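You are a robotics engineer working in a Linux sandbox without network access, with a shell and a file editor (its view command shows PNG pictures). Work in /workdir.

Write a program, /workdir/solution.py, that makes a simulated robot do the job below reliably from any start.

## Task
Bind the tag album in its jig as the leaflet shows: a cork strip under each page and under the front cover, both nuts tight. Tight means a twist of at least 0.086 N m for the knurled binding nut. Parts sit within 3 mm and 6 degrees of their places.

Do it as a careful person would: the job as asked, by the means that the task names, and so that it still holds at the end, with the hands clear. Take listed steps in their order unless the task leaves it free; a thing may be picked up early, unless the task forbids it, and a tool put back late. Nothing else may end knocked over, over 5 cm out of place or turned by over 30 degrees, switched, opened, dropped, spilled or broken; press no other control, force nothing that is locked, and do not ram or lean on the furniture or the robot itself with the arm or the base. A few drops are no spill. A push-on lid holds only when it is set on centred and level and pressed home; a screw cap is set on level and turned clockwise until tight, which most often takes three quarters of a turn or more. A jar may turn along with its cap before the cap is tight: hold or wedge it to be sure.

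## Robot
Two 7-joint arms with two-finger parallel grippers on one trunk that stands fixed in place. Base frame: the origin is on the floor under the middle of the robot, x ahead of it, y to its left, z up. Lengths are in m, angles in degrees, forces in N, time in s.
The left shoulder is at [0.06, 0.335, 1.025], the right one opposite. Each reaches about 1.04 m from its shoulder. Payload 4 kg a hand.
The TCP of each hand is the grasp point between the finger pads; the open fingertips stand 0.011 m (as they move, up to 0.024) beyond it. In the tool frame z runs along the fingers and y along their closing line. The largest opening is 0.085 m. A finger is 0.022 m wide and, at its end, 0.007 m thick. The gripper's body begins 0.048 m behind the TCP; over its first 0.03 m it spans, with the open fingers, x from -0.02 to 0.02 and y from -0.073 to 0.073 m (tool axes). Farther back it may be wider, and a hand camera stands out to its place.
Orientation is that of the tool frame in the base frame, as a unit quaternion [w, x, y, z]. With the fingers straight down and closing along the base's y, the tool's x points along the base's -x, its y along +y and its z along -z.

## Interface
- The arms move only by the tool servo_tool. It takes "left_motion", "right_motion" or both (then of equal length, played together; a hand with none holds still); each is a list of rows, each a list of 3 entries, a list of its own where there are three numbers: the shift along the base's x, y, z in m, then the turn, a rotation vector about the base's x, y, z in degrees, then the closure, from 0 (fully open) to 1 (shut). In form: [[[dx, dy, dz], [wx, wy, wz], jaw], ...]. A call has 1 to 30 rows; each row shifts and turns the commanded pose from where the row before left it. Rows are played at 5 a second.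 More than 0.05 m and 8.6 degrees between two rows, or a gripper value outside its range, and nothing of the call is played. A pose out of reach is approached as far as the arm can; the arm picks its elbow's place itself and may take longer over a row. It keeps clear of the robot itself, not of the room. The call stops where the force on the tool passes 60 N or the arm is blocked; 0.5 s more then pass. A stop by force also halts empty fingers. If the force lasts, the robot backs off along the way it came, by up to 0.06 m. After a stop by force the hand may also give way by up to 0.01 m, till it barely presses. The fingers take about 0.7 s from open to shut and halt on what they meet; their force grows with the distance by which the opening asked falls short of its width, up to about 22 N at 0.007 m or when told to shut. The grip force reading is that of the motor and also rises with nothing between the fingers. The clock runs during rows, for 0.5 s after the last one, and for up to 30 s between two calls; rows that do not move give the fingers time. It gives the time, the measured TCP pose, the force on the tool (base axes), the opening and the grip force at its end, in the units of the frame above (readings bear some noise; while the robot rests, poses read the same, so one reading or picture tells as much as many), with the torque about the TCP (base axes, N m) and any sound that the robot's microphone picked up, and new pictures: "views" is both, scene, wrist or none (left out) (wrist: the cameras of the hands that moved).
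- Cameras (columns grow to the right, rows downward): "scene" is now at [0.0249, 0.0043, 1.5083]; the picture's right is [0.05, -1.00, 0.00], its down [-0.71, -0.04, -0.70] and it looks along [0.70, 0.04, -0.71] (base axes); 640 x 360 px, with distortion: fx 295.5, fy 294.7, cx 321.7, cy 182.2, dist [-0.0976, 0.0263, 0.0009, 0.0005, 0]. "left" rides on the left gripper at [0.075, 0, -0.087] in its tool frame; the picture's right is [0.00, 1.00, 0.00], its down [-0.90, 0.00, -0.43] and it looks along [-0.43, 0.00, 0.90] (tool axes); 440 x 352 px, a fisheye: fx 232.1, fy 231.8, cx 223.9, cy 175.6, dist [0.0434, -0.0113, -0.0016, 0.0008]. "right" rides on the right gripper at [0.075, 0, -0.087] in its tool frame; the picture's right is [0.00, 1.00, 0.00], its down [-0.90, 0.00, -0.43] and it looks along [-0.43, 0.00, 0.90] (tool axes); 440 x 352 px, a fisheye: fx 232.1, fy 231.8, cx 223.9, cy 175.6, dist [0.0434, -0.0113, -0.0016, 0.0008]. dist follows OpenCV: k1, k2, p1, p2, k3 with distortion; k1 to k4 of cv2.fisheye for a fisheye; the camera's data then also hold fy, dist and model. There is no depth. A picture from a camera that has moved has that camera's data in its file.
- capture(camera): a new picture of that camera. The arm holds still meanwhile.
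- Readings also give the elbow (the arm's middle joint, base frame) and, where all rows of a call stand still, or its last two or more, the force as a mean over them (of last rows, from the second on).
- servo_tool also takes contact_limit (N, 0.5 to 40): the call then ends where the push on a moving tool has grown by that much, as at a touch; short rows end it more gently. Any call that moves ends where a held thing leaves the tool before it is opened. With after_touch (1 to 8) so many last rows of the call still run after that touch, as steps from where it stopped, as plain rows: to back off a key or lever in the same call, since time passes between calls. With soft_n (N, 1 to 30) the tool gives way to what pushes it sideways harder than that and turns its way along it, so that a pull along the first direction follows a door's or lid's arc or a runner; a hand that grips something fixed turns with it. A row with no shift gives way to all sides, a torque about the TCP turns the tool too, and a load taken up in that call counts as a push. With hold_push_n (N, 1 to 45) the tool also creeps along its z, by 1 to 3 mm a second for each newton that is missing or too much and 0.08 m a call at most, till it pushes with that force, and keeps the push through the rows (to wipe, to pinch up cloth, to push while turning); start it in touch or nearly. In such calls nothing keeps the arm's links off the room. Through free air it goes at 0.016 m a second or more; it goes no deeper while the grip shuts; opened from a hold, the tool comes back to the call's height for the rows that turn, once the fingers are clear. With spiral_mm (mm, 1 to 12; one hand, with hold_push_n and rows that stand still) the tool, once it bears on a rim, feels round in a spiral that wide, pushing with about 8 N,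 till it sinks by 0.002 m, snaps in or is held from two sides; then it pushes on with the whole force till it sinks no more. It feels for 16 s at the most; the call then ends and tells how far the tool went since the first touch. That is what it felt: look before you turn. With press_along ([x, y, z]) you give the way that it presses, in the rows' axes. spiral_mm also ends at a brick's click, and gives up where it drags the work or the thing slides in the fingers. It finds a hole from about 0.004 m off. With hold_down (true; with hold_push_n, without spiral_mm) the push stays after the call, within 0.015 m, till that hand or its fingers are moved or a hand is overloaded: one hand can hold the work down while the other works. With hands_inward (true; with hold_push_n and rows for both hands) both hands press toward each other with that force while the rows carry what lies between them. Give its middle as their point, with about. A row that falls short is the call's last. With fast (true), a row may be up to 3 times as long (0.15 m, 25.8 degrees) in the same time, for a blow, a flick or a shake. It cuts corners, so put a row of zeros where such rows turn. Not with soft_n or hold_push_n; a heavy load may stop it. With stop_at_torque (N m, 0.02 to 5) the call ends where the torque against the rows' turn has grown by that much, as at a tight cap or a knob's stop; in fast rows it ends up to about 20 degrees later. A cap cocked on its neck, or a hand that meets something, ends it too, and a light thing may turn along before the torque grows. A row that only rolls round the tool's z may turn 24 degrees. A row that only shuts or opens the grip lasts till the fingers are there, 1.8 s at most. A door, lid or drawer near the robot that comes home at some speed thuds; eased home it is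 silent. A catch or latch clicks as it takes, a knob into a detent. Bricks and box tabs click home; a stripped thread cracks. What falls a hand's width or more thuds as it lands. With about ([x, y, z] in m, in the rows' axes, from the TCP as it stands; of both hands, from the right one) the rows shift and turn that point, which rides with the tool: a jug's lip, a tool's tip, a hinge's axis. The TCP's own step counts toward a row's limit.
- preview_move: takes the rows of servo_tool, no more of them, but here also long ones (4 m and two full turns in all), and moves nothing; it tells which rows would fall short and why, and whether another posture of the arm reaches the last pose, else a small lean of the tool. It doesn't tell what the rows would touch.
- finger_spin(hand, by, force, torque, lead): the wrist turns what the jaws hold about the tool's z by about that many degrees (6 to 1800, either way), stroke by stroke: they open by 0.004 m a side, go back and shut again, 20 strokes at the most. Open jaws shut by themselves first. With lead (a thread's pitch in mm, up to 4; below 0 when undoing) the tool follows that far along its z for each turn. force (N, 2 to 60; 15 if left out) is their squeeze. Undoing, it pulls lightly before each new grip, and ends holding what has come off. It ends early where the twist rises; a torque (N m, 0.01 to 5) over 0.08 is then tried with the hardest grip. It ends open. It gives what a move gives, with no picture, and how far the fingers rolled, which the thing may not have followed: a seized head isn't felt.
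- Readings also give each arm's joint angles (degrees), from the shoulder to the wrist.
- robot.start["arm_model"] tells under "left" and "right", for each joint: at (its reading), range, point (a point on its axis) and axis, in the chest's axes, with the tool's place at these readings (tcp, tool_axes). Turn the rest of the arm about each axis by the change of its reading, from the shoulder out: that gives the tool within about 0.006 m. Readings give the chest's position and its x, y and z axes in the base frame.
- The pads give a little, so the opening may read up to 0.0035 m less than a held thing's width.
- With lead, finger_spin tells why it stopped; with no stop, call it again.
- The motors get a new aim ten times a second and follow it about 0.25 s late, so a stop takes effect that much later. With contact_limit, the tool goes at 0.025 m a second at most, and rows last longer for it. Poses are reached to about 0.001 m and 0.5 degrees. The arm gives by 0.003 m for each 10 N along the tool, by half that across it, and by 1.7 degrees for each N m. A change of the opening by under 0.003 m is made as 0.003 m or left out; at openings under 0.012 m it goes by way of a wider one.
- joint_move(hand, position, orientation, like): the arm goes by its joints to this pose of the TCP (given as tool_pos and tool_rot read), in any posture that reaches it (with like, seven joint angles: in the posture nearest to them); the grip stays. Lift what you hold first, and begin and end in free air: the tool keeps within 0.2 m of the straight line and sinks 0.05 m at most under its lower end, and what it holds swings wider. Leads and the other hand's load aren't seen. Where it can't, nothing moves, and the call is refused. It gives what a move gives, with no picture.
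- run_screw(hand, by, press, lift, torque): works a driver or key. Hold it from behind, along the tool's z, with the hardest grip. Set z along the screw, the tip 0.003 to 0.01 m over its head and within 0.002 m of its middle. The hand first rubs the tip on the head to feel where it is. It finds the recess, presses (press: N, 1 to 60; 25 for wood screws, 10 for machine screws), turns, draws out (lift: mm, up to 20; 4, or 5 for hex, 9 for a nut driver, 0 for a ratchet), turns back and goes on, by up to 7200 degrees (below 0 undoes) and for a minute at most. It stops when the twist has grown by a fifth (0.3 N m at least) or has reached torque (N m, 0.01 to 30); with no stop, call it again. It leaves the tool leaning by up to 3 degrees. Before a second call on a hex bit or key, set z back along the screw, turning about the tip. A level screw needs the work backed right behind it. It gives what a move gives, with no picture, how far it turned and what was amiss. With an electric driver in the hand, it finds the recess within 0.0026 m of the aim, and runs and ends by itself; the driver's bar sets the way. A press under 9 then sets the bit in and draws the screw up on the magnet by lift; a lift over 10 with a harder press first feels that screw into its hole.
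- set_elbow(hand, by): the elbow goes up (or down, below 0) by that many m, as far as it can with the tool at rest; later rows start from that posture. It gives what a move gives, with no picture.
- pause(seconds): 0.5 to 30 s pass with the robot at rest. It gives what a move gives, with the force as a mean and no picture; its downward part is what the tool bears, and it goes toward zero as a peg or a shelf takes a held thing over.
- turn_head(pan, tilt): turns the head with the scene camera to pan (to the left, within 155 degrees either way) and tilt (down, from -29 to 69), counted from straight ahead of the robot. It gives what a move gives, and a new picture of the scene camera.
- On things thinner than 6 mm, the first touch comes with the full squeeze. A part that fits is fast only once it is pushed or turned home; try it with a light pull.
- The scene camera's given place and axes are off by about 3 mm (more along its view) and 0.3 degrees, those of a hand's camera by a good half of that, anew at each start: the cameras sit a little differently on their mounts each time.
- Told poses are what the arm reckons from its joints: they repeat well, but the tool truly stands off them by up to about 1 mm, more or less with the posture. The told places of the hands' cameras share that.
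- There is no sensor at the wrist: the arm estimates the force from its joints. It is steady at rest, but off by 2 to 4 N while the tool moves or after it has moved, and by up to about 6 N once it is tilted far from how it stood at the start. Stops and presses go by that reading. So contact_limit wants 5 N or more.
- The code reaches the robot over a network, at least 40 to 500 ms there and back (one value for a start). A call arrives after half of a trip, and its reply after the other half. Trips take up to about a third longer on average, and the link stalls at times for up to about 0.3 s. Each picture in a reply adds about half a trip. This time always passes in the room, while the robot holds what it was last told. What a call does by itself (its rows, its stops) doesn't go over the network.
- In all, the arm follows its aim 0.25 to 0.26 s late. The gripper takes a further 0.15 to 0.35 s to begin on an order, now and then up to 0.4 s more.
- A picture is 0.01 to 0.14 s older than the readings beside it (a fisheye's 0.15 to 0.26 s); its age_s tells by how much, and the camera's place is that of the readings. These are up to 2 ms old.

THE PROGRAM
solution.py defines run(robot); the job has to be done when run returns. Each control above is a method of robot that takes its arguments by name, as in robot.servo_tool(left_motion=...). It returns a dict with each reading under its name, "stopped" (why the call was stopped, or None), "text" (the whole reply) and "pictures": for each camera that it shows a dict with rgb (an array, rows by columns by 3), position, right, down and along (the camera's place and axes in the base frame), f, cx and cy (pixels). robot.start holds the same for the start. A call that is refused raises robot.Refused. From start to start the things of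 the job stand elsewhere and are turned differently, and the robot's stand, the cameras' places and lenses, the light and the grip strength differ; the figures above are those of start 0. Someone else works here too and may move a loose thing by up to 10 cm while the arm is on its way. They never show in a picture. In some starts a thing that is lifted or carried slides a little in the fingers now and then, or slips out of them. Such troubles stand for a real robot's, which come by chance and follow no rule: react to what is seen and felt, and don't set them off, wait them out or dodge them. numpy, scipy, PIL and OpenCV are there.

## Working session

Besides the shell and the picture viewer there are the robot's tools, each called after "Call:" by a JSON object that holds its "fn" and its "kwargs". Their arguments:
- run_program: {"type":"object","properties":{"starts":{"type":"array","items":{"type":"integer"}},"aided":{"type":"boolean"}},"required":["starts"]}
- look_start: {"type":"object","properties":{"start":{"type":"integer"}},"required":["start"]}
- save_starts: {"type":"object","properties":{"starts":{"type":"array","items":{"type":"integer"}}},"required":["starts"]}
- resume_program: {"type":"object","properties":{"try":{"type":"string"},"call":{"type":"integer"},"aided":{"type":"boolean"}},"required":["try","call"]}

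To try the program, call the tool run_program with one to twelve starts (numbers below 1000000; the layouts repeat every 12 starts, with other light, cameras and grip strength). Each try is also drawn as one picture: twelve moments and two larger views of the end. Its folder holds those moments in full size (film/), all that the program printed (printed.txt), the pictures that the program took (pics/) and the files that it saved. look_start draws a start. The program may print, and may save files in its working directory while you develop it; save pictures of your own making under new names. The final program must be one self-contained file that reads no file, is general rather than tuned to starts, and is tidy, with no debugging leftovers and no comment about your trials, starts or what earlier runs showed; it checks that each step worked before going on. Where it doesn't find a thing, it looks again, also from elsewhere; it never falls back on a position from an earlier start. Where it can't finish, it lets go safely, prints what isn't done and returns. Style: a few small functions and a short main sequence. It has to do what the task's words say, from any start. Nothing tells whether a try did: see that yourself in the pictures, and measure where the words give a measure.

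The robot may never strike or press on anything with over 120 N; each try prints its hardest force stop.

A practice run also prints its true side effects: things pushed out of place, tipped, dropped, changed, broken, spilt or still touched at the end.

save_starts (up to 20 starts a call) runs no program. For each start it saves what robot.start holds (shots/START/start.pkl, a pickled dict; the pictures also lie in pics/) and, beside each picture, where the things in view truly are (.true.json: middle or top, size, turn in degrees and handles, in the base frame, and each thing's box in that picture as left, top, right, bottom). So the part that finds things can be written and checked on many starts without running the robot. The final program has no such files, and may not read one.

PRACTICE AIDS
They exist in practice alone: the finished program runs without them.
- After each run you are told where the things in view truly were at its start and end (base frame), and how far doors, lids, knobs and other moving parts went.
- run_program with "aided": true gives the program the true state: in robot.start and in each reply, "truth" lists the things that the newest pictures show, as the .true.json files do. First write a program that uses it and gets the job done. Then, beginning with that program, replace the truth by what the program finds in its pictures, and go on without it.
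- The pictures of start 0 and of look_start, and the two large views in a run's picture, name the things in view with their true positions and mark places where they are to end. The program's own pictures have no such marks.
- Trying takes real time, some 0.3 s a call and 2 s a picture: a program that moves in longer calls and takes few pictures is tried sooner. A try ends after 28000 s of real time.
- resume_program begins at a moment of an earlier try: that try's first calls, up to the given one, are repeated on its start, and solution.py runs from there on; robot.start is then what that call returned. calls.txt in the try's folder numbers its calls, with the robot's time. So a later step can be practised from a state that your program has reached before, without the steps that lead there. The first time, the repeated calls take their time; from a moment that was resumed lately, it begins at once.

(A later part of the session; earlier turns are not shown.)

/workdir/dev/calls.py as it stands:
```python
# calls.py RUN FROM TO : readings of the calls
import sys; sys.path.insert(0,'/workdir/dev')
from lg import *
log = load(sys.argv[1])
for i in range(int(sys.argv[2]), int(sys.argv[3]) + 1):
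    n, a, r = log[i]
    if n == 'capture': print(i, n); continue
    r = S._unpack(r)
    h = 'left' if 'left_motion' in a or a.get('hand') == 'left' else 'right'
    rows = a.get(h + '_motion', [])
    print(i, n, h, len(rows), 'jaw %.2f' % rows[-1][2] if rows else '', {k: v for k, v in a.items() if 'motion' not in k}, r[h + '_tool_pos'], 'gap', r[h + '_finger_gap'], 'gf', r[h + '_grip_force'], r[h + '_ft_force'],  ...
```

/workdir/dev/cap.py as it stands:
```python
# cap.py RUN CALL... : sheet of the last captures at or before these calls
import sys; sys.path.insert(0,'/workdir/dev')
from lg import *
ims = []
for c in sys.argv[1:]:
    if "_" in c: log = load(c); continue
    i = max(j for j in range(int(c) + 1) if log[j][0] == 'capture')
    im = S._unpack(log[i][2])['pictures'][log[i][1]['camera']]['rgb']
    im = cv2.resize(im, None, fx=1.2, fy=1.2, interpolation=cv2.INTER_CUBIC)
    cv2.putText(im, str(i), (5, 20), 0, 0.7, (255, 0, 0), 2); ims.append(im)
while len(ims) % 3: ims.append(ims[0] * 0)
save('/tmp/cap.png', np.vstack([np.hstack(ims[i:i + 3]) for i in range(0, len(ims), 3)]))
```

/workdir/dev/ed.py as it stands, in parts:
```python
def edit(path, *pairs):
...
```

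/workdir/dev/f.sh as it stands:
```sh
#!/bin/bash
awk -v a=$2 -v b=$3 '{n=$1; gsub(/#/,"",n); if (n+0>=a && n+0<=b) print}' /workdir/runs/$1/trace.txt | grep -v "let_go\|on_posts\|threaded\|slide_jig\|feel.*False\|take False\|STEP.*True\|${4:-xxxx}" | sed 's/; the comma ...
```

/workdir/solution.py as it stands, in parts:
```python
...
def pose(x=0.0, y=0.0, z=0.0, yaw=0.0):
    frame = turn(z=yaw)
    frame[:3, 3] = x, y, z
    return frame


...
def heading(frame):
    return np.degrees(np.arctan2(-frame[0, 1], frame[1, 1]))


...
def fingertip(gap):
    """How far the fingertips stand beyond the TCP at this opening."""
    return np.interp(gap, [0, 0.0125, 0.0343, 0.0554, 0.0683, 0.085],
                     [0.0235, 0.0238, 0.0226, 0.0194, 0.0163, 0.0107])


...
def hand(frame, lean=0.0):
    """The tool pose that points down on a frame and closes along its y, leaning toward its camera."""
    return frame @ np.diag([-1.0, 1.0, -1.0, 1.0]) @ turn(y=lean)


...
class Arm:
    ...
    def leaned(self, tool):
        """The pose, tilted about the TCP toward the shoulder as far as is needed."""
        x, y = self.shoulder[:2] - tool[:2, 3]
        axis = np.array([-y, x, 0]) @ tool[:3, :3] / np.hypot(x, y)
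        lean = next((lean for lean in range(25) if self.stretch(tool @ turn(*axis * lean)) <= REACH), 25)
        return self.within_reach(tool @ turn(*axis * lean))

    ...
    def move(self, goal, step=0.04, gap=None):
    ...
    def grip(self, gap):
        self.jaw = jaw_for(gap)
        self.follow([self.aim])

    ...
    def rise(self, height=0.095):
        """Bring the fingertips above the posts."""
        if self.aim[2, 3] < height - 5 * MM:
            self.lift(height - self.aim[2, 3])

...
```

```bash
cd /workdir && cat src/d_job.py
```

```text
# ---------------------------------------------------------------- loose parts

GRIP_HEIGHT = {STRIP: 0.5, NUT: 3, UPTURNED: 1, LYING: 4.2}     # mm from the underside up to the fingertips
PAGE_GRIP_HEIGHT = -2            # on a flat support the fingertips have to press, or they ride over the edges
ROLL_FROM, ROLL_TO = -20, 62     # the leans of the hand that roll a nut by nearly a quarter turn


def opening(shape):
    return shape.width + 0.008


def finger_ends(tool, shape):
    """Points that cover the ends of the fingers, with a margin, as they stand open for this shape."""
    ys = shape.width / 2 + np.array([0.005, 0.009, 0.013])
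    return place(tool, list(product(np.linspace(-0.013, 0.013, 5), [*ys, *-ys], [fingertip(shape.width)])))


def grip_pose(part, yaw, lean, slide):
    """The tool pose that takes a part by its sides."""
    height = GRIP_HEIGHT.get(part.shape, PAGE_GRIP_HEIGHT) * MM
    middle = part.frame @ pose(z=height + 0.011 * abs(np.sin(np.radians(lean))), yaw=yaw)
    tool = backed(hand(middle @ pose(x=slide), lean), fingertip(part.shape.width))
    return backed(tool, max(0, min(0, height) - finger_ends(tool, part.shape)[:, 2].min()))


def strain(bench, arm, tool):
    """How ill a tool pose suits an arm: out of its reach, its wrist far round, its camera at the leaflet."""
    at_leaflet = max(0, place(tool, CAMERA)[0] - bench.home[0, 3] - 0.07)
    return 1000 * (not arm.reaches(tool)) + abs(arm.roll(tool) - 180) / 300 + 30 * at_leaflet


def choose_grip(bench, arm, part, rolling=False):
    """The turn, lean and slide for taking a part, or None: upright if it is in reach, with room for the fingers."""
    def cost(grip):
        tool = grip_pose(part, *grip)
        askew = abs(grip[1]) + 20 * abs(grip[2]) / part.shape.length
        crowding = bench.obstructed(part, finger_ends(tool, part.shape)).sum() * (400 if rolling else 8)
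        return strain(bench, arm, raised(tool, OVER_GROUND)) + askew + crowding

    yaws = range(0, 360, 15 if part.shape in (NUT, UPTURNED) else 360 if rolling else 90 if part.kind is NUT else 180)
    leans = [ROLL_FROM] if rolling else range(-36, 37, 3)
    slides = [0] if rolling else (0, -0.006, 0.006) if part.kind is NUT else np.arange(-4, 5) * 0.01
    best = min(product(yaws, leans, slides), key=cost)
    return best if cost(best) < 1000 else None


def settled(bench, view, part):
    """The part's pose if it lies flat on the top, its rest or the pile, with the height made exact; else None."""
    z = min((0, REST_HEIGHT, bench.pile_top), key=lambda height: abs(height - part.frame[2, 3]))
    flat = tilt(part.frame) < 1.7 and abs(z - part.frame[2, 3]) < (3 if part.shape is STRIP else 1.5) * MM
    return view.at_height(part.frame, z) if flat else None


def look_again(bench, view, part):
    """Bring a loose part's entry up to date from close by; tells whether it lay as was thought."""
    was, kind, seen = part.frame, part.kind, None
    for any_way in (False, True):
        found = locate(view, kind, was[:2, 3], (0.02, 0.02), was[2, 3], any_way)
        seen = min(found, key=lambda other: apart(other.frame, was), default=seen)
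        if seen and settled(bench, view, seen) is not None:
            seen.frame = settled(bench, view, seen)
            break
    if seen is None:
        bench.loose.remove(part)
        if bench.lacks(kind):
            raise Trouble(f'the {kind.name} is not where it was')
        return False
    if kind is STRIP and bench.misses:     # its height is hard to see, so the fingers go all the way down
        seen.frame = level(seen.frame, bench.pile_top * bench.on_jig(seen.frame))
    same, period = seen.shape is part.shape, seen.shape.period
    part.shape, part.view = seen.shape, view
    part.frame = seen.frame @ pose(yaw=period * round((heading(was) - heading(seen.frame)) / period))
    turned = np.linalg.norm(rotation_vector(part.frame @ np.linalg.inv(was)))
    return same and apart(part.frame, was) < 0.008 and turned < 10


def inspect(bench, arm, part, grip):
    """Look closely at a loose part; tells whether the grip that was chosen for it still fits."""
    tool, unseen = grip_pose(part, *grip), part.view is None
    yaws = heading(part.frame) + np.array([-90, 90]) if part.shape is LYING else [heading(tool)]
    lookouts = [arm.leaned(hand(pose(*part.frame[:2, 3], max(HOVER, tool[2, 3] + 0.03), yaw))) for yaw in yaws]
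    bench.use(arm).move(min(lookouts, key=lambda lookout: strain(bench, arm, lookout)), gap=0.07)
    steady = look_again(bench, arm.look(), part)
    if part in bench.loose and (part.shape is EDGEWISE or part.tumbled and part.shape in (NUT, LYING)):
        draw_clear(bench, arm, part)     # a strip on its edge topples, a nut that leans on its collar stands up
        part.shape, part.tumbled = STRIP if part.kind is STRIP else part.shape, False
        return False
    tool = grip_pose(part, *grip)
    crowded = unseen and bench.obstructed(part, finger_ends(tool, part.shape)).any()
    return steady and not crowded and arm.reaches(raised(tool, OVER_GROUND))


def draw_clear(bench, arm, part):
    """Press a part flat with the shut fingertips, and draw it away from what lies beside it."""
    axes = level(part.frame, 0)[:3, :3]
    normals, rim = part.shape.edges[part.shape.rim, 3:] @ axes.T, part.rim() - [0, 0, 2 * MM]
    away = -sum(normals[bench.obstructed(part, rim + reach * normals)].sum(0) for reach in (0.006, 0.012))
    if part.kind is STRIP:
        away += np.copysign(6, away @ axes[:, 1]) * axes[:, 1]
    away *= 0 if np.linalg.norm(away) < 5 or bench.on_jig(part.frame) else 1 / np.linalg.norm(away)
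    if away.any() or part.kind is NUT:
        x, y, z = part.frame[:3, 3] + away * max(0, part.shape.width / 2 - 0.01)
        arm.move(arm.leaned(hand(pose(x, y, z + 0.028 + fingertip(0), heading(arm.aim)))), gap=0)
        if arm.feel(raised(arm.aim, -0.03 - z)):
            arm.follow(arm.path_to(pose(*away * 0.016) @ arm.aim, 0.003), hold_push_n=6)
            arm.aim = arm.tool
            part.frame, part.view = pose(*away * 0.016) @ part.frame, None


def take(bench, arm, part, grip):
    """Grip and lift a loose part, if a close look bears out the grip; tells whether it did."""
    if not inspect(bench, arm, part, grip):
        return False
    shape, tool = part.shape, grip_pose(part, *grip)
    arm.move(arm.within_reach(raised(tool, max(0.03, HOVER - tool[2, 3]))), gap=opening(shape))
    if not arm.feel(pose(*part.frame[:3, 2] * 0.018) @ tool, step=0.005, force=8):
        arm.feel(tool, step=0.004, force=8)
    arm.grip(shape.width - 0.003)
    arm.grip(shape.narrowest - 0.008)
    if not shape.narrowest - 3.5 * MM < arm.gap < shape.width + 3.5 * MM:
        release(arm)
        draw_clear(bench, arm, part)
        bench.misses += list(finger_ends(tool, shape).reshape(5, 2, 3, 3).mean(axis=(0, 2)))
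        raise Trouble(f'the fingers did not get round the {shape.name}')
    arm.load = part, np.linalg.inv(tool) @ raised(part.frame, tool[2, 3] - arm.tool[2, 3])
    part.view, bench.misses = None, []
    arm.move(raised(tool, OVER_GROUND), step=0.01)
    return True


def carry(bench, arm, goal):
    """Bring the held part over a goal of the tool, slowly and no higher than what lies on its way calls for."""
    part, held = arm.load
    room, radius = room_in(bench.ground(but=part)), part.kind.length / 2

    def needed_height(frame):
        if bench.on_jig(frame, radius + 0.02):
            return OVER_JIG
        return OVER_GROUND if room_at(room, frame[:3, 3]) > radius + 0.012 else OVER_RESTS

    way = [arm.aim, *arm.path_to(goal, 0.012)]
    lows = np.array([part.rim(tool @ held)[:, 2].min() for tool in way])
    needs = np.array([needed_height(tool @ held) for tool in way])
    needs[0] = max(needs[0], lows[0])
    ramps = 0.02 * np.abs(np.subtract.outer(range(len(way)), range(len(way))))
    rises = (needs - ramps).max(1) - lows
    way = [arm.within_reach(raised(tool, rise)) for tool, rise in zip(way, rises)]
    arm.move(way[0], step=0.02)
    arm.follow(way[1:])
    arm.move(way[-1])


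def release(arm):
    """Open the fingers a little and draw them straight up."""
    arm.load = None
    arm.grip(arm.gap + 0.012)
    arm.lift(0.02)


def set_down(bench, arm, goal):
    carry(bench, arm, goal)
    arm.move(raised(goal, OVER_GROUND), step=0.02)
    arm.feel(raised(goal, 0.3 * MM))
    release(arm)


def shift_part(bench, part, user, spot=None):
    """Move a loose part to where the arm that needs it can take it upright, or let the other arm bring it nearer."""
    grips = {arm: choose_grip(bench, arm, part) for arm in bench.arms}
    able = [arm for arm, grip in grips.items() if grip is not None]
    if not able:
        raise Trouble(f'the {part.shape.name} is out of reach')
    arm = min(able, key=lambda arm: abs(grips[arm][1]) + 20 * (arm is not user))
    if spot is None and part.kind is bench.to_come[0]:
        spot = bench.berth
    if spot is None or arm is not user:
        spot = bench.free_spot(arm, part.frame if arm is user else bench.jig, part.kind.length / 2 + 0.02, part)
    if take(bench, arm, part, grips[arm]):
        unheld = np.linalg.inv(arm.load[1])
        turns = [spot @ pose(yaw=yaw) for yaw in range(0, 360, {NUT: 30, UPTURNED: 30, LYING: 360}.get(part.shape, 180))]
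        spot = min(turns, key=lambda frame: strain(bench, arm, raised(frame @ unheld, OVER_RESTS)))
        set_down(bench, arm, spot @ unheld)
        part.frame = spot


def roll_nut(bench, nut):
    """Roll a nut on by a quarter turn, from upturned to lying or from lying to upright."""
    arm = bench.right
    spot = bench.free_spot(arm, pose(*bench.spot[:2, 3] - [0, 0.14], 0, -100), 0.03, nut, ROLL_FROM)
    grip = choose_grip(bench, arm, nut, rolling=True)
    if grip is None or bench.on_jig(nut.frame, 0.03):
        shift_part(bench, nut, arm, spot)
    elif take(bench, arm, nut, grip):
        head = place(arm.load[1] @ NUTS[nut.shape], [0, 0, 8 * MM])
        set_down(bench, arm, hand(raised(spot, 11.5 * MM), ROLL_TO) @ pose(*-head))
        nut.shape, nut.frame, nut.tumbled = LYING if nut.shape is UPTURNED else NUT, spot, True


def fetch(bench, arm, shape):
    """Take a loose part of this shape upright and by its middle, first one that has strayed onto the jig."""
    def rank(part):
        remote = -arm.side * part.frame[1, 3] if shape is NUT else apart(part.frame, bench.jig)
        return not bench.on_jig(part.frame), remote

    for _ in range(20):
        part = min((part for part in bench.loose if part.kind is shape), key=rank, default=None)
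        if part is None:
            break
        if part.shape is not shape:
            roll_nut(bench, part)
            continue
        grip = choose_grip(bench, arm, part)
        if grip is None or grip[2] or abs(grip[1]) > (0 if shape is NUT else 6) or bench.misses:
            shift_part(bench, part, arm)
        elif take(bench, arm, part, grip):
            if bench.berth is None and shape is not NUT:
                bench.berth = level(part.frame, part.frame[2, 3])
            return part
    raise Trouble(f'no {shape.name} could be taken')


# ---------------------------------------------------------------- the jig

SEATED = (3, 3, 3, 0.2, 0.2, 3)


def inward(arm, frame, lean=0.0):
    """The tool pose over a place on the jig with the camera turned toward the jig's other end."""
    return hand(frame @ pose(yaw=90 + 90 * arm.side), lean)


def see_pile(arm, tool):
    """Look down from a tool pose, at the height for a close look."""
    arm.move(arm.leaned(raised(tool, VIEW - tool[2, 3])), gap=0.085)
    return arm.look()


def on_posts(bench, view, shape, z):
    """The pose of a page or strip if it lies on the posts at about this height, else None."""
    seat = bench.seat(shape, z)
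    guesses = [seat, *sightings(view, shape, seat[:2, 3], (0.015, 0.015), z)]
    frame = best_fit(view, shape, [guess for near in guesses for guess in around(near)], SEATED)
    if frame is None or tilt(frame) > 2:
        return None
    return frame @ pose(yaw=180 * round((heading(seat) - heading(frame)) / 180) if shape is STRIP else 0)


def follow_jig(bench, view):
    """Take the place of the posts from the parts that lie uppermost on them."""
    page = on_posts(bench, view, *bench.top_page)
    if page is None:
        raise Trouble('the jig is not where it was')
    bench.jig = level(page, 0)
    strip = on_posts(bench, view, *bench.pile[-1]) if bench.pile[-1][0] is STRIP else None
    if strip is not None:
        bench.jig = mix(bench.jig, level(strip @ np.linalg.inv(bench.seat(STRIP, 0, np.eye(4))), 0), 0.5)


def jig_grip(jig):
    """The tool pose that takes the jig by the sides of its right end, slanting in from the right."""
    return backed(hand(jig @ pose(x=0.06, z=0.011), lean=37), fingertip(JIG_WIDTH))


def slide_jig(bench, goal):
    """Slide the jig over the top to a pose."""
    arm = bench.right
    for _ in range(4):
        follow_jig(bench, see_pile(bench.use(arm), inward(arm, bench.jig)))
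        if apart(bench.jig, goal) < 5 * MM and abs(wrap(heading(bench.jig) - heading(goal))) < 3:
            return
        grip = jig_grip(bench.jig)
        arm.move(arm.within_reach(raised(backed(grip, 0.06), 0.04)), gap=0.085)
        arm.move(backed(grip, 0.035), step=0.02)
        if arm.feel(grip, step=0.005, force=8) and apart(arm.tool, grip) > 3 * MM:
            raise Trouble('the fingers met something beside the jig')
        arm.grip(0)
        if abs(arm.gap - JIG_WIDTH) > 4 * MM:
            raise Trouble('the fingers missed the jig')
        arm.move(jig_grip(goal), step=0.008)
        arm.grip(0.085)
        arm.move(backed(arm.aim, 0.06), step=0.02)
        bench.jig = goal
    raise Trouble('the jig did not come to its place')


def clear_track(bench):
    """Move the loose parts out of the jig's way."""
    for _ in range(12):
        parts = bench.in_the_way()
        if not parts:
            return
        leftmost = max((part for part in bench.loose if part.kind is parts[0].kind), key=lambda part: part.frame[1, 3])
        on_right = parts[0].kind is STRIP or parts[0] is not leftmost
        shift_part(bench, parts[0], bench.arms[on_right])
    raise Trouble('the way for the jig does not come clear')


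def draw_jig_near(bench):
    """Draw the jig to where both hands can stand upright over its posts."""
    if bench.spot is None:
        bench.choose_spot()
    clear_track(bench)
    slide_jig(bench, bench.spot)


def put_jig_back(bench):
    slide_jig(bench, bench.home)


def feel_top(bench, arm):
    """Feel how high the work top stands for this arm."""
    spot = bench.free_spot(arm, pose(*bench.jig[:2, 3] + [-0.06, 0.11 * arm.side], 0, 180), 0.028)
    bench.use(arm).move(arm.within_reach(hand(raised(spot, 0.09))), gap=0)
    arm.correct_top(arm.touch(spot))


def tune_camera(bench, arm):
    """Find where the camera truly sits on the hand, from the back cover as seen from two sides."""
    covers, tools = [], []
    bench.use(arm)
    for yaw in (0, 180) if arm is bench.left else (180, 0):
        view = see_pile(arm, inward(arm, bench.jig @ pose(yaw=yaw)))
        covers.append(on_posts(bench, view, BACK, JIG_HEIGHT))
        tools.append(view.tool)
        if covers[-1] is None:
            raise Trouble('the back cover is not where it was')
    system = np.vstack([np.c_[tool[:3, :3], -np.eye(3)[:, :2]] for tool in tools])
    misses = np.concatenate([[0, 0, JIG_HEIGHT] - cover[:3, 3] for cover in covers])
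    solution = np.linalg.lstsq(system, misses, rcond=None)[0]
    arm.camera_offset = arm.camera_offset + solution[:3]
    bench.jig = pose(*solution[3:], 0, heading(mix(*covers, 0.5)))


# ---------------------------------------------------------------- pages and strips

HELD = (3, 1, 3, 1, 3, 0.3)
HANGING = (3, 3, 5, 3, 3, 3)


def see_held(arm):
    """Measure anew how the held part sits in the fingers; gives its pose."""
    part, held = arm.load
    view = arm.look()
    frame = best_fit(view, part.shape, around(view.tool @ held), HELD)
    if frame is None:
        guesses = [view.tool @ held @ pose(x * MM, 0, z * MM) @ turn(y=pitch)
                   for x in range(-12, 13, 4) for z in (0, -4, 4) for pitch in (0, -6, 6)]
        frame = best_fit(view, part.shape, guesses, HELD)
    if frame is None:
        raise Trouble(f'the {part.shape.name} is not seen in the fingers')
    arm.load = part, np.linalg.inv(view.tool) @ frame
    return frame


def thread_on(bench, arm, shape):
    """Lead the held part down the posts, past their tips and their shoulders, and let go."""
    seat = bench.seat(shape, bench.pile_top)
    holes = place(np.linalg.inv(seat), [bench.post(index, bench.pile_top)[:3, 3] for index in (0, 1)])
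    if shape is STRIP and arm.roll(seat @ np.linalg.inv(arm.load[1])) > 180:
        seat = seat @ pose(yaw=180)

    def tool_at(z):
        return level(seat, z) @ np.linalg.inv(arm.load[1])

    def height():
        return place(see_held(arm), holes)[:, 2].max()

    carry(bench, arm, tool_at(POST_TIP))
    see_held(arm)
    arm.move(tool_at(POST_TIP + 3 * MM), step=0.01)
    if arm.work_down(tool_at, height, POST_TIP - 3.5 * MM, POST_TIP - 2 * MM) > POST_TIP - 2 * MM:
        raise Trouble(f'the {shape.name} does not go onto the posts')
    floor = max(POST_SHOULDER - 3.5 * MM, bench.pile_top - 0.7 * MM)
    z = arm.work_down(tool_at, height, floor, floor + 1.6 * MM, rubs=(1.5, 2.2))
    if bench.pile_top + MM < z < floor + 1.6 * MM:
        arm.feel(tool_at(bench.pile_top))
    release(arm)


def press_down(bench, arm, shape):
    """Work the part on the posts down with the shut fingertips, and feel that it lies flat on the pile."""
    def fingers_at(z):
        return hand(bench.seat(STRIP, z + shape.height + fingertip(0)))

    def height():
        return arm.tool[2, 3] - fingertip(0) - shape.height

    arm.move(fingers_at(POST_TIP + 5 * MM), gap=0)
    z = arm.work_down(fingers_at, height, bench.pile_top - 3 * MM, bench.pile_top + 0.3 * MM)
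    arm.lift(0.02)
    if abs(z + 0.5 * MM - bench.pile_top) > 2.2 * MM:
        raise Trouble(f'the {shape.name} does not lie flat on the pile')


def threaded(bench, view, shape):
    """Whether the next layer is on both posts, at whatever height."""
    seat = bench.seat(shape, 0)
    for z in (bench.pile_top, POST_SHOULDER):
        frame = best_fit(view, shape, around(raised(seat, z)), HANGING)
        if frame is not None and bench.pile_top - 4.5 * MM < frame[2, 3] < POST_TIP - 3 * MM:
            if apart(frame, seat) < 5 * MM and abs(wrap(heading(frame) - heading(seat))) < 4:
                return True
    return False


def add_layer(bench, shape):
    """Put the next page or strip on the posts, and feel and see that it lies down flat."""
    arm = bench.right if shape is STRIP else bench.left

    def look():
        return see_pile(bench.use(arm), hand(bench.seat(shape, 0)))

    view = look()
    if not threaded(bench, view, shape):
        if bench.lacks(shape):
            raise Trouble(f'a {shape.name} is missing')
        if not bench.in_the_way():
            follow_jig(bench, view)
        if bench.in_the_way() or apart(bench.jig, bench.spot) > 0.01 or abs(wrap(heading(bench.jig) - JIG_YAW)) > 8:
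            draw_jig_near(bench)
            follow_jig(bench, look())
        part = fetch(bench, arm, shape)
        thread_on(bench, arm, shape)
        bench.loose.remove(part)
    press_down(bench, arm, shape)
    if not threaded(bench, look(), shape):
        raise Trouble(f'the {shape.name} is not seen on the posts')
    bench.loose = [part for part in bench.loose if part.kind is not shape or not bench.on_jig(part.frame)]
    bench.pile.append((shape, bench.pile_top))
    bench.berth = None


# ---------------------------------------------------------------- nuts

TORQUE = 0.16            # N m, well over the 0.086 that count as tight
PITCH = 0.8              # mm


def nut_offset(view, nut):
    """How much farther from the camera the held nut sits than this pose, by the rim that the fingers leave clear."""
    normals = np.array([pose(yaw=yaw)[:3, 0] for yaw in range(140, 221, 10)]) @ view.tool[:3, :3].T
    radius, _, height = NUT_DRUMS[0]
    top = raised(nut, height * MM)[:3, 3]
    rim = top + normals * radius * MM
    edges, _ = nearest_edges(view, rim, normals, 5 * MM)
    offset = np.median(((edges - rim) * normals).sum(1))
    if abs(offset) > 2.5 * MM or view.tinted(NUT, top + normals * NUT.width / 4) < 0.1:
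        raise Trouble('the nut has shifted in the fingers')
    return offset


def start_nut(bench, arm, index):
    """Set a nut level on the tip of a post, and keep hold of it."""
    nut = fetch(bench, arm, NUT)
    held, offset = arm.load[1], 0.0

    def tool_at(z):
        return inward(arm, bench.post(index, z + held[2, 3])) @ pose(x=offset)

    carry(bench, arm, tool_at(POST_TIP))
    view = arm.look()
    follow_jig(bench, view)
    offset = nut_offset(view, view.tool @ held)
    arm.move(tool_at(POST_TIP + 4 * MM), step=0.01)
    goal = POST_TIP - 1.5 * MM
    if arm.work_down(tool_at, lambda: arm.tool[2, 3] - held[2, 3], POST_TIP - 7 * MM, goal) > goal:
        raise Trouble('the nut does not go onto the post')
    arm.load = None
    bench.loose.remove(nut)


def spin(arm, by):
    """Turn the nut between the fingers; tells whether it came tight."""
    stopped = arm.call('finger_spin', hand=arm.name, by=by, force=15, torque=TORQUE, lead=PITCH)
    arm.aim, arm.jaw = arm.tool, jaw_for(arm.gap)
    if stopped and 'torque' not in stopped:
        raise Trouble(f'the nut did not turn: {stopped}')
    return bool(stopped)


def nut_on_post(bench, arm, tool):
    """Close the fingers round a post; tells whether they found a nut there."""
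    if any(part.kind is NUT and apart(part.frame, tool) < 0.04 for part in bench.loose):
        return False
    arm.move(raised(tool, 0.02), gap=opening(NUT))
    arm.feel(tool, step=0.004, force=8)
    arm.grip(NUT.width - 0.008)
    return arm.gap > NUT.width - 3.5 * MM


def fasten(bench, index):
    """Screw a nut down its post until it is tight, and feel that it sits on the cover."""
    arm = bench.use(bench.arms[index])
    follow_jig(bench, see_pile(arm, inward(arm, bench.post(index, 0))))
    height = bench.pile_top + 4 * MM + fingertip(NUT.width)
    if not nut_on_post(bench, arm, inward(arm, bench.post(index, height))):
        start_nut(bench, arm, index)
    for _ in range(5):
        if spin(arm, 800) and spin(arm, 180):
            break
        arm.move(hand(level(arm.tool, height)))
    else:
        raise Trouble('the nut does not come tight')
    release(arm)
    if abs(arm.touch(level(arm.aim, bench.pile_top + NUT.height)) - bench.pile_top - NUT.height) > 2 * MM:
        raise Trouble('the nut does not sit on the cover')
    bench.fastened.add(index)


# ---------------------------------------------------------------- the job

def let_go(bench):
    """Set down what a hand still carries, and lift the hands off the work."""
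    for arm in bench.arms:
        if arm.load is not None:
            part, held = arm.load
            if not bench.on_jig(arm.tool @ held) or (arm.tool @ held)[2, 3] > POST_TIP - 2 * MM:
                with suppress(Trouble):
                    set_down(bench, arm, part.frame @ np.linalg.inv(held))
        if arm.load is not None or arm.aim[2, 3] < VIEW - 5 * MM:
            with suppress(Trouble):
                release(arm)
                arm.rise()


def attempt(bench, step, *arguments, tries=10):
    """Do a step, and tell whether it worked. After trouble, clear the hands, look afresh and begin it again."""
    for count in range(tries):
        try:
            if count and bench.jig is not None:
                bench.survey(retry=count)
            step(bench, *arguments)
            return True
        except Trouble as trouble:
            print(f'Trouble: {trouble}.')
            let_go(bench)
    return False


def look_around(bench):
    for arm in bench.arms[::-1]:
        arm.unfold()
    bench.find_jig()
    bench.survey()


def run(robot):
    bench = Bench(robot)
    steps = [('finding the parts', look_around)]
    for arm in bench.arms[::-1]:
        steps += [(f'feeling the top with the {arm.name} hand', feel_top, arm),
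                  (f'tuning the {arm.name} camera', tune_camera, arm)]
    steps += [('drawing the jig near', draw_jig_near)]
    steps += [(f'tuning the {arm.name} camera', tune_camera, arm) for arm in bench.arms]
    steps += [(f'adding a {shape.name}', add_layer, shape) for shape in LAYERS[1:]]
    steps += [(f'tightening the {bench.arms[index].name} nut', fasten, index) for index in (0, 1, 0)]
    while steps and attempt(bench, *steps[0][1:]):
        steps.pop(0)
    undone = [step[0] for step in steps]
    if bench.spot is not None and not attempt(bench, put_jig_back):
        undone.append('putting the jig back')
    for arm in bench.arms:
        with suppress(Trouble):
            arm.stand_aside()
    print('Not done: ' + '; '.join(undone) + '.' if undone else 'The album is bound and both nuts are tight.')
```

```bash
cd /workdir && python3 dev/calls.py 023_start3 140 162; cat dev/build.sh; cat dev/scenario_src.py; ls runs | tail -20
```

```text
140 servo_tool right 7 jaw 0.00 {} [0.6478, -0.0497, 1.0008] gap 0.0852 gf 0.0 [-2.0, -0.2, 0.6] 
141 pause right 0  {'seconds': 0.5} [0.6471, -0.05, 1.001] gap 0.0852 gf 0.1 [-2.7, 0.0, 0.5] 
142 capture
143 servo_tool right 6 jaw 0.00 {} [0.6465, -0.2696, 1.0018] gap 0.0852 gf 0.1 [-1.7, 2.2, 2.6] 
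144 pause right 0  {'seconds': 0.5} [0.6468, -0.2701, 1.0015] gap 0.0852 gf 0.1 [-1.7, 2.0, 2.4] 
145 capture
146 servo_tool right 7 jaw 0.18 {} [0.7101, -0.0837, 0.8882] gap 0.0704 gf 0.0 [-2.0, -0.8, 0.5] 
147 pause right 0  {'seconds': 0.5} [0.7099, -0.0835, 0.8889] gap 0.0704 gf 0.1 [-1.7, -0.9, 0.9] 
148 capture
149 servo_tool right 1 jaw 1.00 {} [0.7093, -0.0838, 0.8553] gap 0.0 gf 24.3 [-2.6, 0.7, 5.6] 
150 servo_tool right 11 jaw 1.00 {'contact_limit': 6} [0.7105, -0.0817, 0.8532] gap 0.0 gf 24.6 [-2.1, -0.9, -0.2] stopped in row 4 (right hand): the force on the to
151 servo_tool right 6 jaw 1.00 {'hold_push_n': 6} [0.7237, -0.0916, 0.8517] gap 0.0 gf 24.7 [-1.2, 2.4, 5.7] 
152 servo_tool right 2 jaw 1.00 {} [0.7184, -0.0938, 0.8901] gap 0.0 gf 24.2 [-0.6, 1.6, -2.2] 
153 servo_tool right 1 jaw 0.18 {} [0.7211, -0.0956, 0.8898] gap 0.0704 gf 0.2 [-2.9, 0.3, -1.0] 
154 pause right 0  {'seconds': 0.5} [0.721, -0.0958, 0.8896] gap 0.0704 gf 0.5 [-2.9, 0.3, -0.3] 
155 capture
156 servo_tool right 2 jaw 1.00 {} [0.7105, -0.0828, 0.8582] gap 0.0348 gf 6.3 [-0.5, 2.7, 6.1] 
157 servo_tool right 11 jaw 1.00 {'contact_limit': 6} [0.7103, -0.0838, 0.8561] gap 0.0352 gf 5.1 [-0.9, 1.0, 0.8] stopped in row 4 (right hand): the force on the to
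158 servo_tool right 6 jaw 1.00 {'hold_push_n': 6} [0.7212, -0.0957, 0.8505] gap 0.0352 gf 5.1 [0.3, 1.4, 2.1] 
159 servo_tool right 2 jaw 1.00 {} [0.7179, -0.0967, 0.8917] gap 0.0352 gf 5.2 [-2.0, 2.0, 0.6] stopped in row 2 (right hand): the held thing left
160 servo_tool right 9 jaw 1.00 {} [0.559, -0.2998, 0.9308] gap 0.0352 gf 5.8 [0.5, 2.1, 1.2] 
161 servo_tool left 7 jaw 0.00 {} [0.6467, 0.0515, 1.0012] gap 0.0848 gf 0.0 [1.2, 0.8, -0.1] 
162 pause right 0  {'seconds': 0.5} [0.5594, -0.2998, 0.9308] gap 0.0352 gf 5.2 [-0.6, 1.1, 1.4] 
#!/bin/bash
# build.sh [STOP_AT] [RESUME_RUN CALL]
cd /workdir
if [ "$1" = final ]; then cat src/[a-z]_*.py > solution.py; exit; fi
cat src/[a-z]_*.py > solution.py
echo "STOP_AT='$1'" >> solution.py
if [ -n "$2" ]; then echo "RESUME=('$2',$3)" >> solution.py; else echo "RESUME=None" >> solution.py; fi
cat dev/wrap.py >> solution.py
python3 -c "import solution"
# practice only: take a part, let go of it on the way to the posts, find and take it again
_drng = None
def drop_once(bench, kind):
    arm = bench.right if kind is STRIP else bench.left if kind is not NUT else bench.arms[_drng.integers(2)]
    if bench.lacks(kind): raise Trouble('missing')
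    if bench.in_the_way() and not any(p.kind is kind for p in bench.in_the_way()): clear_track(bench)
    part = fetch(bench, arm, kind); held = arm.load[1]
    if kind is NUT: goal = inward(arm, bench.post(arm is bench.right, POST_TIP + held[2, 3]))
    else:
        seat = bench.seat(kind, POST_TIP)
        if kind is STRIP and arm.roll(seat @ np.linalg.inv(held)) > 180: seat = seat @ pose(yaw=180)
        goal = seat @ np.linalg.inv(held)
    def follow(path, **k):
        if sys._getframe(1).f_code.co_name != 'carry': return Arm.follow(arm, path, **k)
        u = _drng.uniform(0.03, 0.9); Arm.follow(arm, path[:max(1, int(round(u * len(path))))])
        if kind is NUT and _drng.random() < 0.5 and not bench.on_jig(arm.aim, 0.04):
            arm.move(arm.within_reach(hand(level(arm.aim, 0.024), 62 * 0 + 45)))
        T_('#%d SABOTAGE %s u%.2f at %s' % (len(_rec.log) - 1, part.shape.name, u, F_(arm.tool @ held)))
        arm.load = None; arm.grip(arm.gap + 0.006); arm.call('pause', seconds=1)
        raise KeyError
    arm.follow = follow
    try: carry(bench, arm, goal)
    except KeyError: pass
    finally: del arm.follow
    let_go(bench); bench.survey(retry=1)
def _home(bench, kind):
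    arm = bench.right if kind is STRIP else bench.left
    if bench.lacks(kind): raise Trouble('missing')
    part = fetch(bench, arm, kind)
    spot = bench.free_spot(arm, part.frame, 0.03, part) if kind is NUT else bench.berth
    set_down(bench, arm, spot @ np.linalg.inv(arm.load[1])); part.frame = spot
    if not bench.in_the_way(): return
def add_layer(bench, shape):
    global _drng
    _drng = np.random.default_rng(int(abs(sum(_rec.start['left_tool_pos']) + 7 * _rec.start['right_tool_pos'][0]) * 1e4) + SEED)
    for kind, n in PLAN:
        bench.berth = None
        Bench.to_come = property(lambda s, kind=kind: (kind,) + tuple(x for i, x in enumerate(LAYERS[1:] + (NUT, NUT)) if i != (LAYERS[1:] + (NUT,)).index(kind)))
        for i in range(n):
            if not attempt(bench, drop_once, kind, tries=5): break
            if kind is not NUT and not attempt(bench, _home, kind, tries=5): break
    raise Stop_()
016_start2
016_start20
016_start23
016_start4
017_start23
018_start1
018_start3
018_start5
018_start7
019_start1
020_start1
020_start3
020_start5
020_start7
021_start3
021_start7
022_start3
022_start7
023_start10
023_start3
```

```bash
cd /workdir && dev/f.sh 023_start3 125 165 2>&1 | head -80; cat dev/hooks.py
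```

```text
#127 take True right [180.   0.   0.] gap 0.0148
#129 SABOTAGE st u0.48 at [705.3 -79.4 68.5 y44.77 t0.16]
#145 survey jig [663.2 -8.4 0.0 y-90.22 t0.00] fro[734 253 10 y168 t0] gre[750 336 9 y168 t0] pin[718 170 9 y168 t0] cor[729 -175 8 y7 
#148 look_again False st on its edge [709.4 -84.9 0.0 y46.76 t0.00] true 709 -83 0 y47 t90 q1.00
#150 feel right True off [3.02 -1.24 -30.35 | 0.13 0.54 0.01] F [-2.1, -0.9, -0.2]
#151 draw_clear tool [723.7 -91.6 50.6 y-133.33 t0.83] F [-1.2, 2.4, 5.7]
#151 inspect False right [ 1.8e+02  0.0e+00 -2.0e-02] blocked 0
#155 look_again False st on its edge [709.4 -84.4 0.0 y46.55 t0.00] true 709 -83 0 y47 t90 q0.99
#157 feel right True off [-0.77 0.46 -27.90 | 0.03 -0.36 -0.15] F [-0.9, 1.0, 0.8]
#158 draw_clear tool [721.2 -95.7 49.4 y-133.33 t0.26] F [0.3, 1.4, 2.1]
#158 inspect False right [180.   0.   0.] blocked 0
   #159 servo_tool: stopped in row 2 (right hand): the held thing left the tool
#159 TROUBLE the right hand did not arrive: stopped in row 2 (right hand): the held thing left the tool
def P_(p): return p.shape.name[:3] + '[%d %d %d y%d t%d]' % (*(p.frame[:3, 3] / MM), heading(p.frame), tilt(p.frame))
_hook(Bench, 'survey', lambda r, b, *a, **k: 'jig ' + F_(b.jig) + ' ' + ' '.join(P_(p) for p in b.loose))
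_hook(Bench, 'choose_spot', lambda r, b: F_(b.spot))
_hook(Arm, 'touch', lambda r, a, s: '%s %.2f at %s' % (a.name, r / MM, F_(s)))
_hook(Arm, 'feel', lambda r, a, g, **k: '%s %s off %s F %s' % (a.name, r, F_(a.tool, g), a.reading[a.name + '_ft_force']))
_hook(Arm, 'work_down', lambda r, a, t, h, f, g, *x, **k: 'z %.2f floor %.1f goal %.1f' % (r / MM, f / MM, g / MM))
_hook(_G, 'tune_camera', lambda r, b, a: '%s top %.4f offset %s jig %s %s' % (a.name, a.top, np.round(a.camera_offset / MM, 2), F_(b.jig), _true(BACK, b.jig)))
_hook(_G, 'look_again', lambda r, b, v, p: '%s %s %s %s %s' % (r, p.shape.name, F_(p.frame), _true(p.kind, p.frame), np.round(v.debug[:3], 3) if hasattr(v, 'debug') else 'q%.2f' % _share[0]))
_hook(_G, 'take', lambda r, b, a, p, g: '%s %s %s gap %.4f' % (r, a.name, np.round(g, 2), a.gap))
_hook(_G, 'on_posts', lambda r, b, v, s, z: '%s q%.2f %s %s' % (s.name, _share[0], F_(r), _true(s, r)))
_hook(_G, 'threaded', lambda r, b, v, s: '%s %s q%.2f' % (r, s.name, _share[0]))
_hook(_G, 'see_held', lambda r, a: 'q%.2f %s hand %s %s' % (_share[0], F_(r), F_(a.load[1] @ np.diag([-1., 1, -1, 1]) @ pose(yaw=180 * (a.load[1][1, 1] < 0)), np.eye(4)), _true(a.load[0].kind, r)))
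_hook(Arm, 'rub', lambda r, a, t, rad: '%.1f off %s F %s' % (rad / MM, F_(a.tool, t), a.reading[a.name + '_ft_force']))
_hook(_G, 'press_down', lambda r, b, a, s: '')
_hook(_G, 'let_go', lambda r, b: '')
_hook(_G, 'set_down', lambda r, b, a, s: F_(s))
_hook(_G, 'roll_nut', lambda r, b, n: P_(n))
_hook(_G, 'nut_on_post', lambda r, b, a, t: '%s gap %.4f' % (r, a.gap))
_hook(_G, 'start_nut', lambda r, b, a, i: 'q%.2f tool %s post %s' % (_share[0], F_(a.tool), F_(b.post(i, 0))))
_hook(_G, 'spin', lambda r, a, by: '%s %s tool %s' % (by, r, F_(a.tool)))
_hook(_G, 'attempt', lambda r, b, s, *a, **k: 'STEP %s %s %s' % (s.__name__, [getattr(x, 'name', x) for x in a], r))
_T0 = Trouble.__init__
def _T1(s, *a): _T0(s, *a); T_('#%d %.0fs TROUBLE' % (len(_rec.log) - 1, _rec.clock), *a)
Trouble.__init__ = _T1
_hook(_G, 'nut_offset', lambda r, v, n: '%.2f' % (r / MM))
if os.path.exists('/workdir/dev/sabotage.py'): exec(open('/workdir/dev/sabotage.py').read())
_hook(_G, 'slide_jig', lambda r, b, g: 'jig %s goal %s' % (F_(b.jig), F_(g)))
_hook(_G, 'draw_clear', lambda r, b, a, p: 'tool %s F %s' % (F_(a.tool), a.reading[a.name + '_ft_force']))
_hook(_G, 'inspect', lambda r, b, a, p, g: '%s %s %s blocked %d' % (r, a.name, np.round(g, 3), b.obstructed(p, finger_ends(grip_pose(p, *g), p.shape)).sum()))
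if os.path.exists('/workdir/dev/scenario.py'): exec(open('/workdir/dev/scenario.py').read())
```

```bash
cd /workdir && python3 dev/cap.py 023_start3 148 155; cat dev/calls.py; cat dev/wrap.py | head -120; cat dev/su.sh
```

```text
# calls.py RUN FROM TO : readings of the calls
import sys; sys.path.insert(0,'/workdir/dev')
from lg import *
log = load(sys.argv[1])
for i in range(int(sys.argv[2]), int(sys.argv[3]) + 1):
    n, a, r = log[i]
    if n == 'capture': print(i, n); continue
    r = S._unpack(r)
    h = 'left' if 'left_motion' in a or a.get('hand') == 'left' else 'right'
    rows = a.get(h + '_motion', [])
    print(i, n, h, len(rows), 'jaw %.2f' % rows[-1][2] if rows else '', {k: v for k, v in a.items() if 'motion' not in k}, r[h + '_tool_pos'], 'gap', r[h + '_finger_gap'], 'gf', r[h + '_grip_force'], r[h + '_ft_force'], (r['stopped'] or '')[:50])


# ================= development wrapper (not part of the final program)
import pickle, traceback, sys, os
_out = None
def T_(*a):
    print(*a, file=_out, flush=True)
def F_(f, ref=None):
    if f is None: return 'None'
    if ref is not None:
        d = np.linalg.inv(ref) @ f
        return '[%.2f %.2f %.2f | %.2f %.2f %.2f]' % (*(d[:3, 3] / MM), *rotation_vector(d))
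    return '[%.1f %.1f %.1f y%.2f t%.2f]' % (*(f[:3, 3] / MM), heading(f), tilt(f))
def _pack(r):
    r = dict(r)
    if r.get('pictures'):
        r['pictures'] = {c: {**p, 'rgb': cv2.imencode('.png', p['rgb'])[1].tobytes()} for c, p in r['pictures'].items()}
    return r
def _unpack(r):
    r = dict(r)
    if r.get('pictures'):
        r['pictures'] = {c: {**p, 'rgb': cv2.imdecode(np.frombuffer(p['rgb'], np.uint8), 1)} for c, p in r['pictures'].items()}
    return r
class Rec_:
    def __init__(s, robot, past=None):
        s.robot, s.past = robot, list(past or [])
        s.Refused = robot.Refused if robot else KeyError
        s.log = [s.past.pop(0)] if past else [('start', {}, _pack(robot.start))]
        s.start = _unpack(s.log[0][2]); s.clock = 0; s.truth = None
    def __getattr__(s, name):
        def f(**kw):
            if s.past:
                e = s.past.pop(0); assert e[0] == name, (len(s.log), e[0], name); r = _unpack(e[2])
            elif s.robot is None:
                raise SystemExit('replay ended')
            else:
                r = getattr(s.robot, name)(**kw); e = (name, kw, _pack(r))
            s.log.append(e); s.clock = r.get('clock', s.clock)
            if name == 'capture': s.truth = r.get('truth')
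            extra = [l for l in r.get('text', '').split('\n') if any(w in l for w in ('sound', 'heard', 'reach', 'rolled', 'stopped')) and 'changed by as much as was asked' not in l]
            if extra: T_('   #%d %s:' % (len(s.log) - 1, name), ' / '.join(l[:110] for l in extra))
            return r
        return f
_rec = None
def _hook(owner, name, show):
    old = owner[name] if isinstance(owner, dict) else getattr(owner, name)
    def new(*a, **k):
        r = old(*a, **k)
        T_('#%d %.0fs %s' % (len(_rec.log) - 1, _rec.clock, name), show(r, *a, **k))
        return r
    if isinstance(owner, dict): owner[name] = new
    else: setattr(owner, name, new)
def _true(shape, f):
    key = {'back cover': 'back', 'green page': 'green', 'pink page': 'pink', 'front cover': 'front', 'cork strip': 'cork', 'nut': 'nut'}[shape.name]
    ts = [t for t in (_rec.truth or []) if key in t['name'] and 'yaw' in t]
    if not ts or f is None: return ''
    t = min(ts, key=lambda t: np.linalg.norm(np.array(t['centre']) - f[:3, 3] - [0, 0, .8]))
    return 'true %d %d %d y%d t%d' % (*np.round(np.array([*t['centre'][:2], t['foot_top_z'][0] - .8]) / MM), t['yaw'], t['tilt'])
_G = globals(); _share = [0]; _fit = fit
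def fit(*a, **k):
    r = _fit(*a, **k); _share[0] = max(_share[0], r[1]); return r
_bf = best_fit
def best_fit(*a, **k):
    _share[0] = 0; return _bf(*a, **k)
exec(open('/workdir/dev/hooks.py').read())
_run = run
def run(robot, past=None):
    global _rec, _out
    _out = open('trace.txt', 'w') if robot else sys.stdout
    if robot and RESUME: past = pickle.load(open('/workdir/' + RESUME[0] + '/log.pkl', 'rb'))[:RESUME[1] + 1]
    _rec = Rec_(robot, past)
    try:
        _run(_rec)
    except Stop_:
        print('stopped for development')
    except Exception:
        traceback.print_exc(file=_out); print('EXCEPTION', traceback.format_exc()[-300:])
    finally:
        if robot: pickle.dump(_rec.log, open('log.pkl', 'wb'))
class Stop_(BaseException): pass
if STOP_AT:
    def _stop(*a, **k): raise Stop_()
    _G[STOP_AT] = _stop
#!/bin/bash
# su.sh RUN... : troubles per run, one line
for r in "$@"; do echo -n "$r: "; grep "TROUBLE\|SABOTAGE\|draw_clear\|STEP.*False\|Error" /workdir/runs/$r/trace.txt | grep -v "TROUBLE sabotage" | sed 's/ [0-9]*s TROUBLE/ T:/; s/SABOTAGE \(.*\) u\([0-9.]*\) at.*/S(\1 \2)/; s/ [0-9]*s draw_clear.*/ DRAW/; s/; the commanded.*//; s/cork strip/st/; s/ page//; s/ cover//' | cut -c1-70 | tr '\n' ' '; echo; done
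```

View /tmp/cap.png

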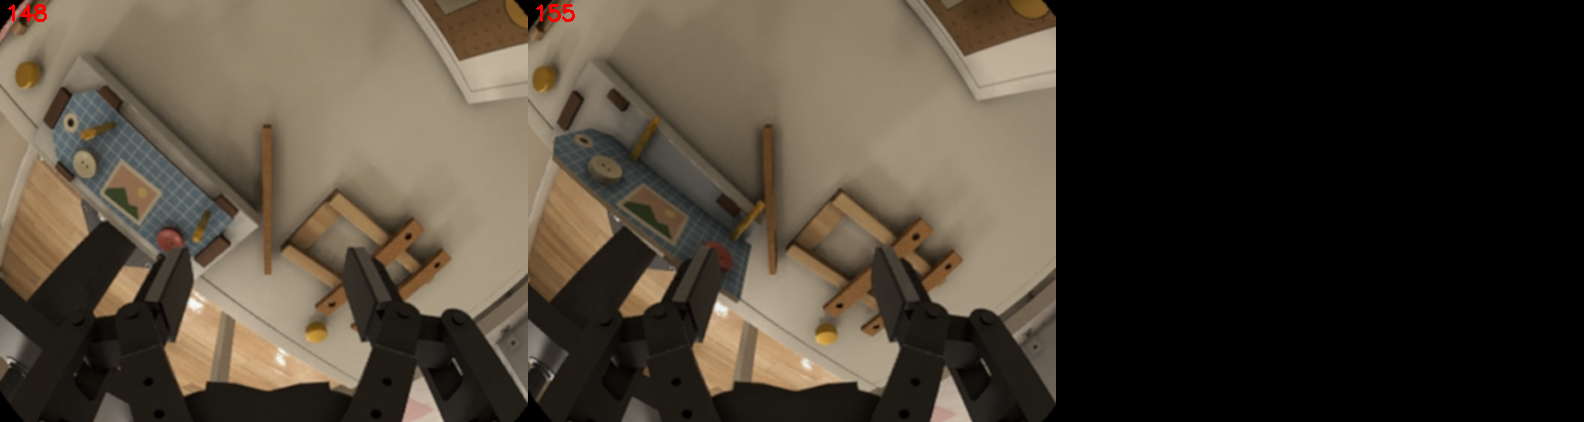

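```bash
cd /workdir && cat > /tmp/e.py <<'EOF'
import sys; sys.path.insert(0,'/workdir/dev')
from ed import edit
edit('/workdir/src/d_job.py',
 ("""        arm.move(arm.leaned(hand(pose(x, y, z + 0.028 + fingertip(0), heading(arm.aim)))), gap=0)
""", """        tool = arm.leaned(hand(pose(x, y, z + 0.028 + fingertip(0), heading(arm.aim))))
        arm.rise()
        arm.grip(0)
        arm.move(tool)
"""))
EOF
python3 /tmp/e.py && (echo "SEED=1; PLAN=[(STRIP,7)]"; cat dev/scenario_src.py) > dev/scenario.py && dev/build.sh "" runs/023_start3 145 && head -1 dev/scenario.py; grep -n "PLAN" runs/023_start3/solution.py 2>/dev/null | head -3; ls runs/023_start3
```

```text
SEED=1; PLAN=[(STRIP,7)]
calls.txt
film
film.png
log.pkl
pics
printed.txt
solution.py
trace.txt
```

Call:
{"fn": "resume_program", "kwargs": {"try": "023_start3", "call": 145, "aided": true}}

```text
start 3: the program ran to its end; ended at 1114 s after 474 calls; force stops 0; side effects: album jig was pushed out of place; picture: runs/024_start3/film.png
truly, at the start (base frame, m): cork strip middle [0.723, -0.129, 0.812], turned 8.0 degrees; green page middle [0.75, 0.336, 0.814], turned 169.0 degrees; cork strip middle [0.729, -0.174, 0.812], turned 8.0 degrees; pink page middle [0.717, 0.169, 0.814], turned 169.0 degrees; cork strip middle [0.735, -0.218, 0.812], turned 8.0 degrees; brown front cover middle [0.734, 0.253, 0.811], turned 169.0 degrees; knurled binding nut middle [0.7, 0.037, 0.806], turned -109.0 degrees; knurled binding nut middle [0.664, -0.037, 0.806], turned -74.0 degrees
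truly, at the end (base frame, m): cork strip middle [0.717, -0.101, 0.807], turned 33.0 degrees; green page middle [0.75, 0.336, 0.814], turned 169.0 degrees; cork strip middle [0.731, -0.18, 0.812], turned 9.0 degrees; pink page middle [0.717, 0.169, 0.814], turned 169.0 degrees; cork strip middle [0.737, -0.224, 0.812], turned 9.0 degrees; brown front cover middle [0.734, 0.253, 0.811], turned 169.0 degrees; knurled binding nut middle [0.656, 0.111, 0.806], turned -108.0 degrees; knurled binding nut middle [0.654, -0.206, 0.806], turned -104.0 degrees; strip rest middle [0.731, -0.181, 0.805], turned -81.0 degrees; blue back cover middle [0.663, -0.007, 0.835], turned -90.0 degrees; binding jig middle [0.663, -0.007, 0.811], turned -90.0 degrees; page rest middle [0.734, 0.253, 0.805], turned -101.0 degrees; album leaflet middle [0.943, 0.088, 0.94], turned -90.0 degrees
truly, parts that move: middle left small parts cabinet drawer slides from 0 (shut) to 125 (open) mm: 0 at the start, 0 to 0 on the way, 0 at the end; top left small parts cabinet drawer slides from 0 (shut) to 125 (open) mm: 0 at the start, 0 to 0 on the way, 0 at the end; right low cupboard door turns from 0 (shut) to 108 (open) degrees: 0 at the start, 0 to 0 on the way, 0 at the end; left low cupboard door turns from 0 (shut) to 108 (open) degrees: 0 at the start, 0 to 0 on the way, 0 at the end; bottom left small parts cabinet drawer slides from 0 (shut) to 125 (open) mm: 0 at the start, 0 to 0 on the way, 0 at the end
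Trouble: the cork strip is not where it was.
Trouble: the fingers did not get round the cork strip.
Trouble: the cork strip is not where it was.
Trouble: the cork strip is not where it was.
Trouble: the cork strip is not where it was.
Trouble: the cork strip is not where it was.
Trouble: the cork strip is not where it was.
stopped for development
```

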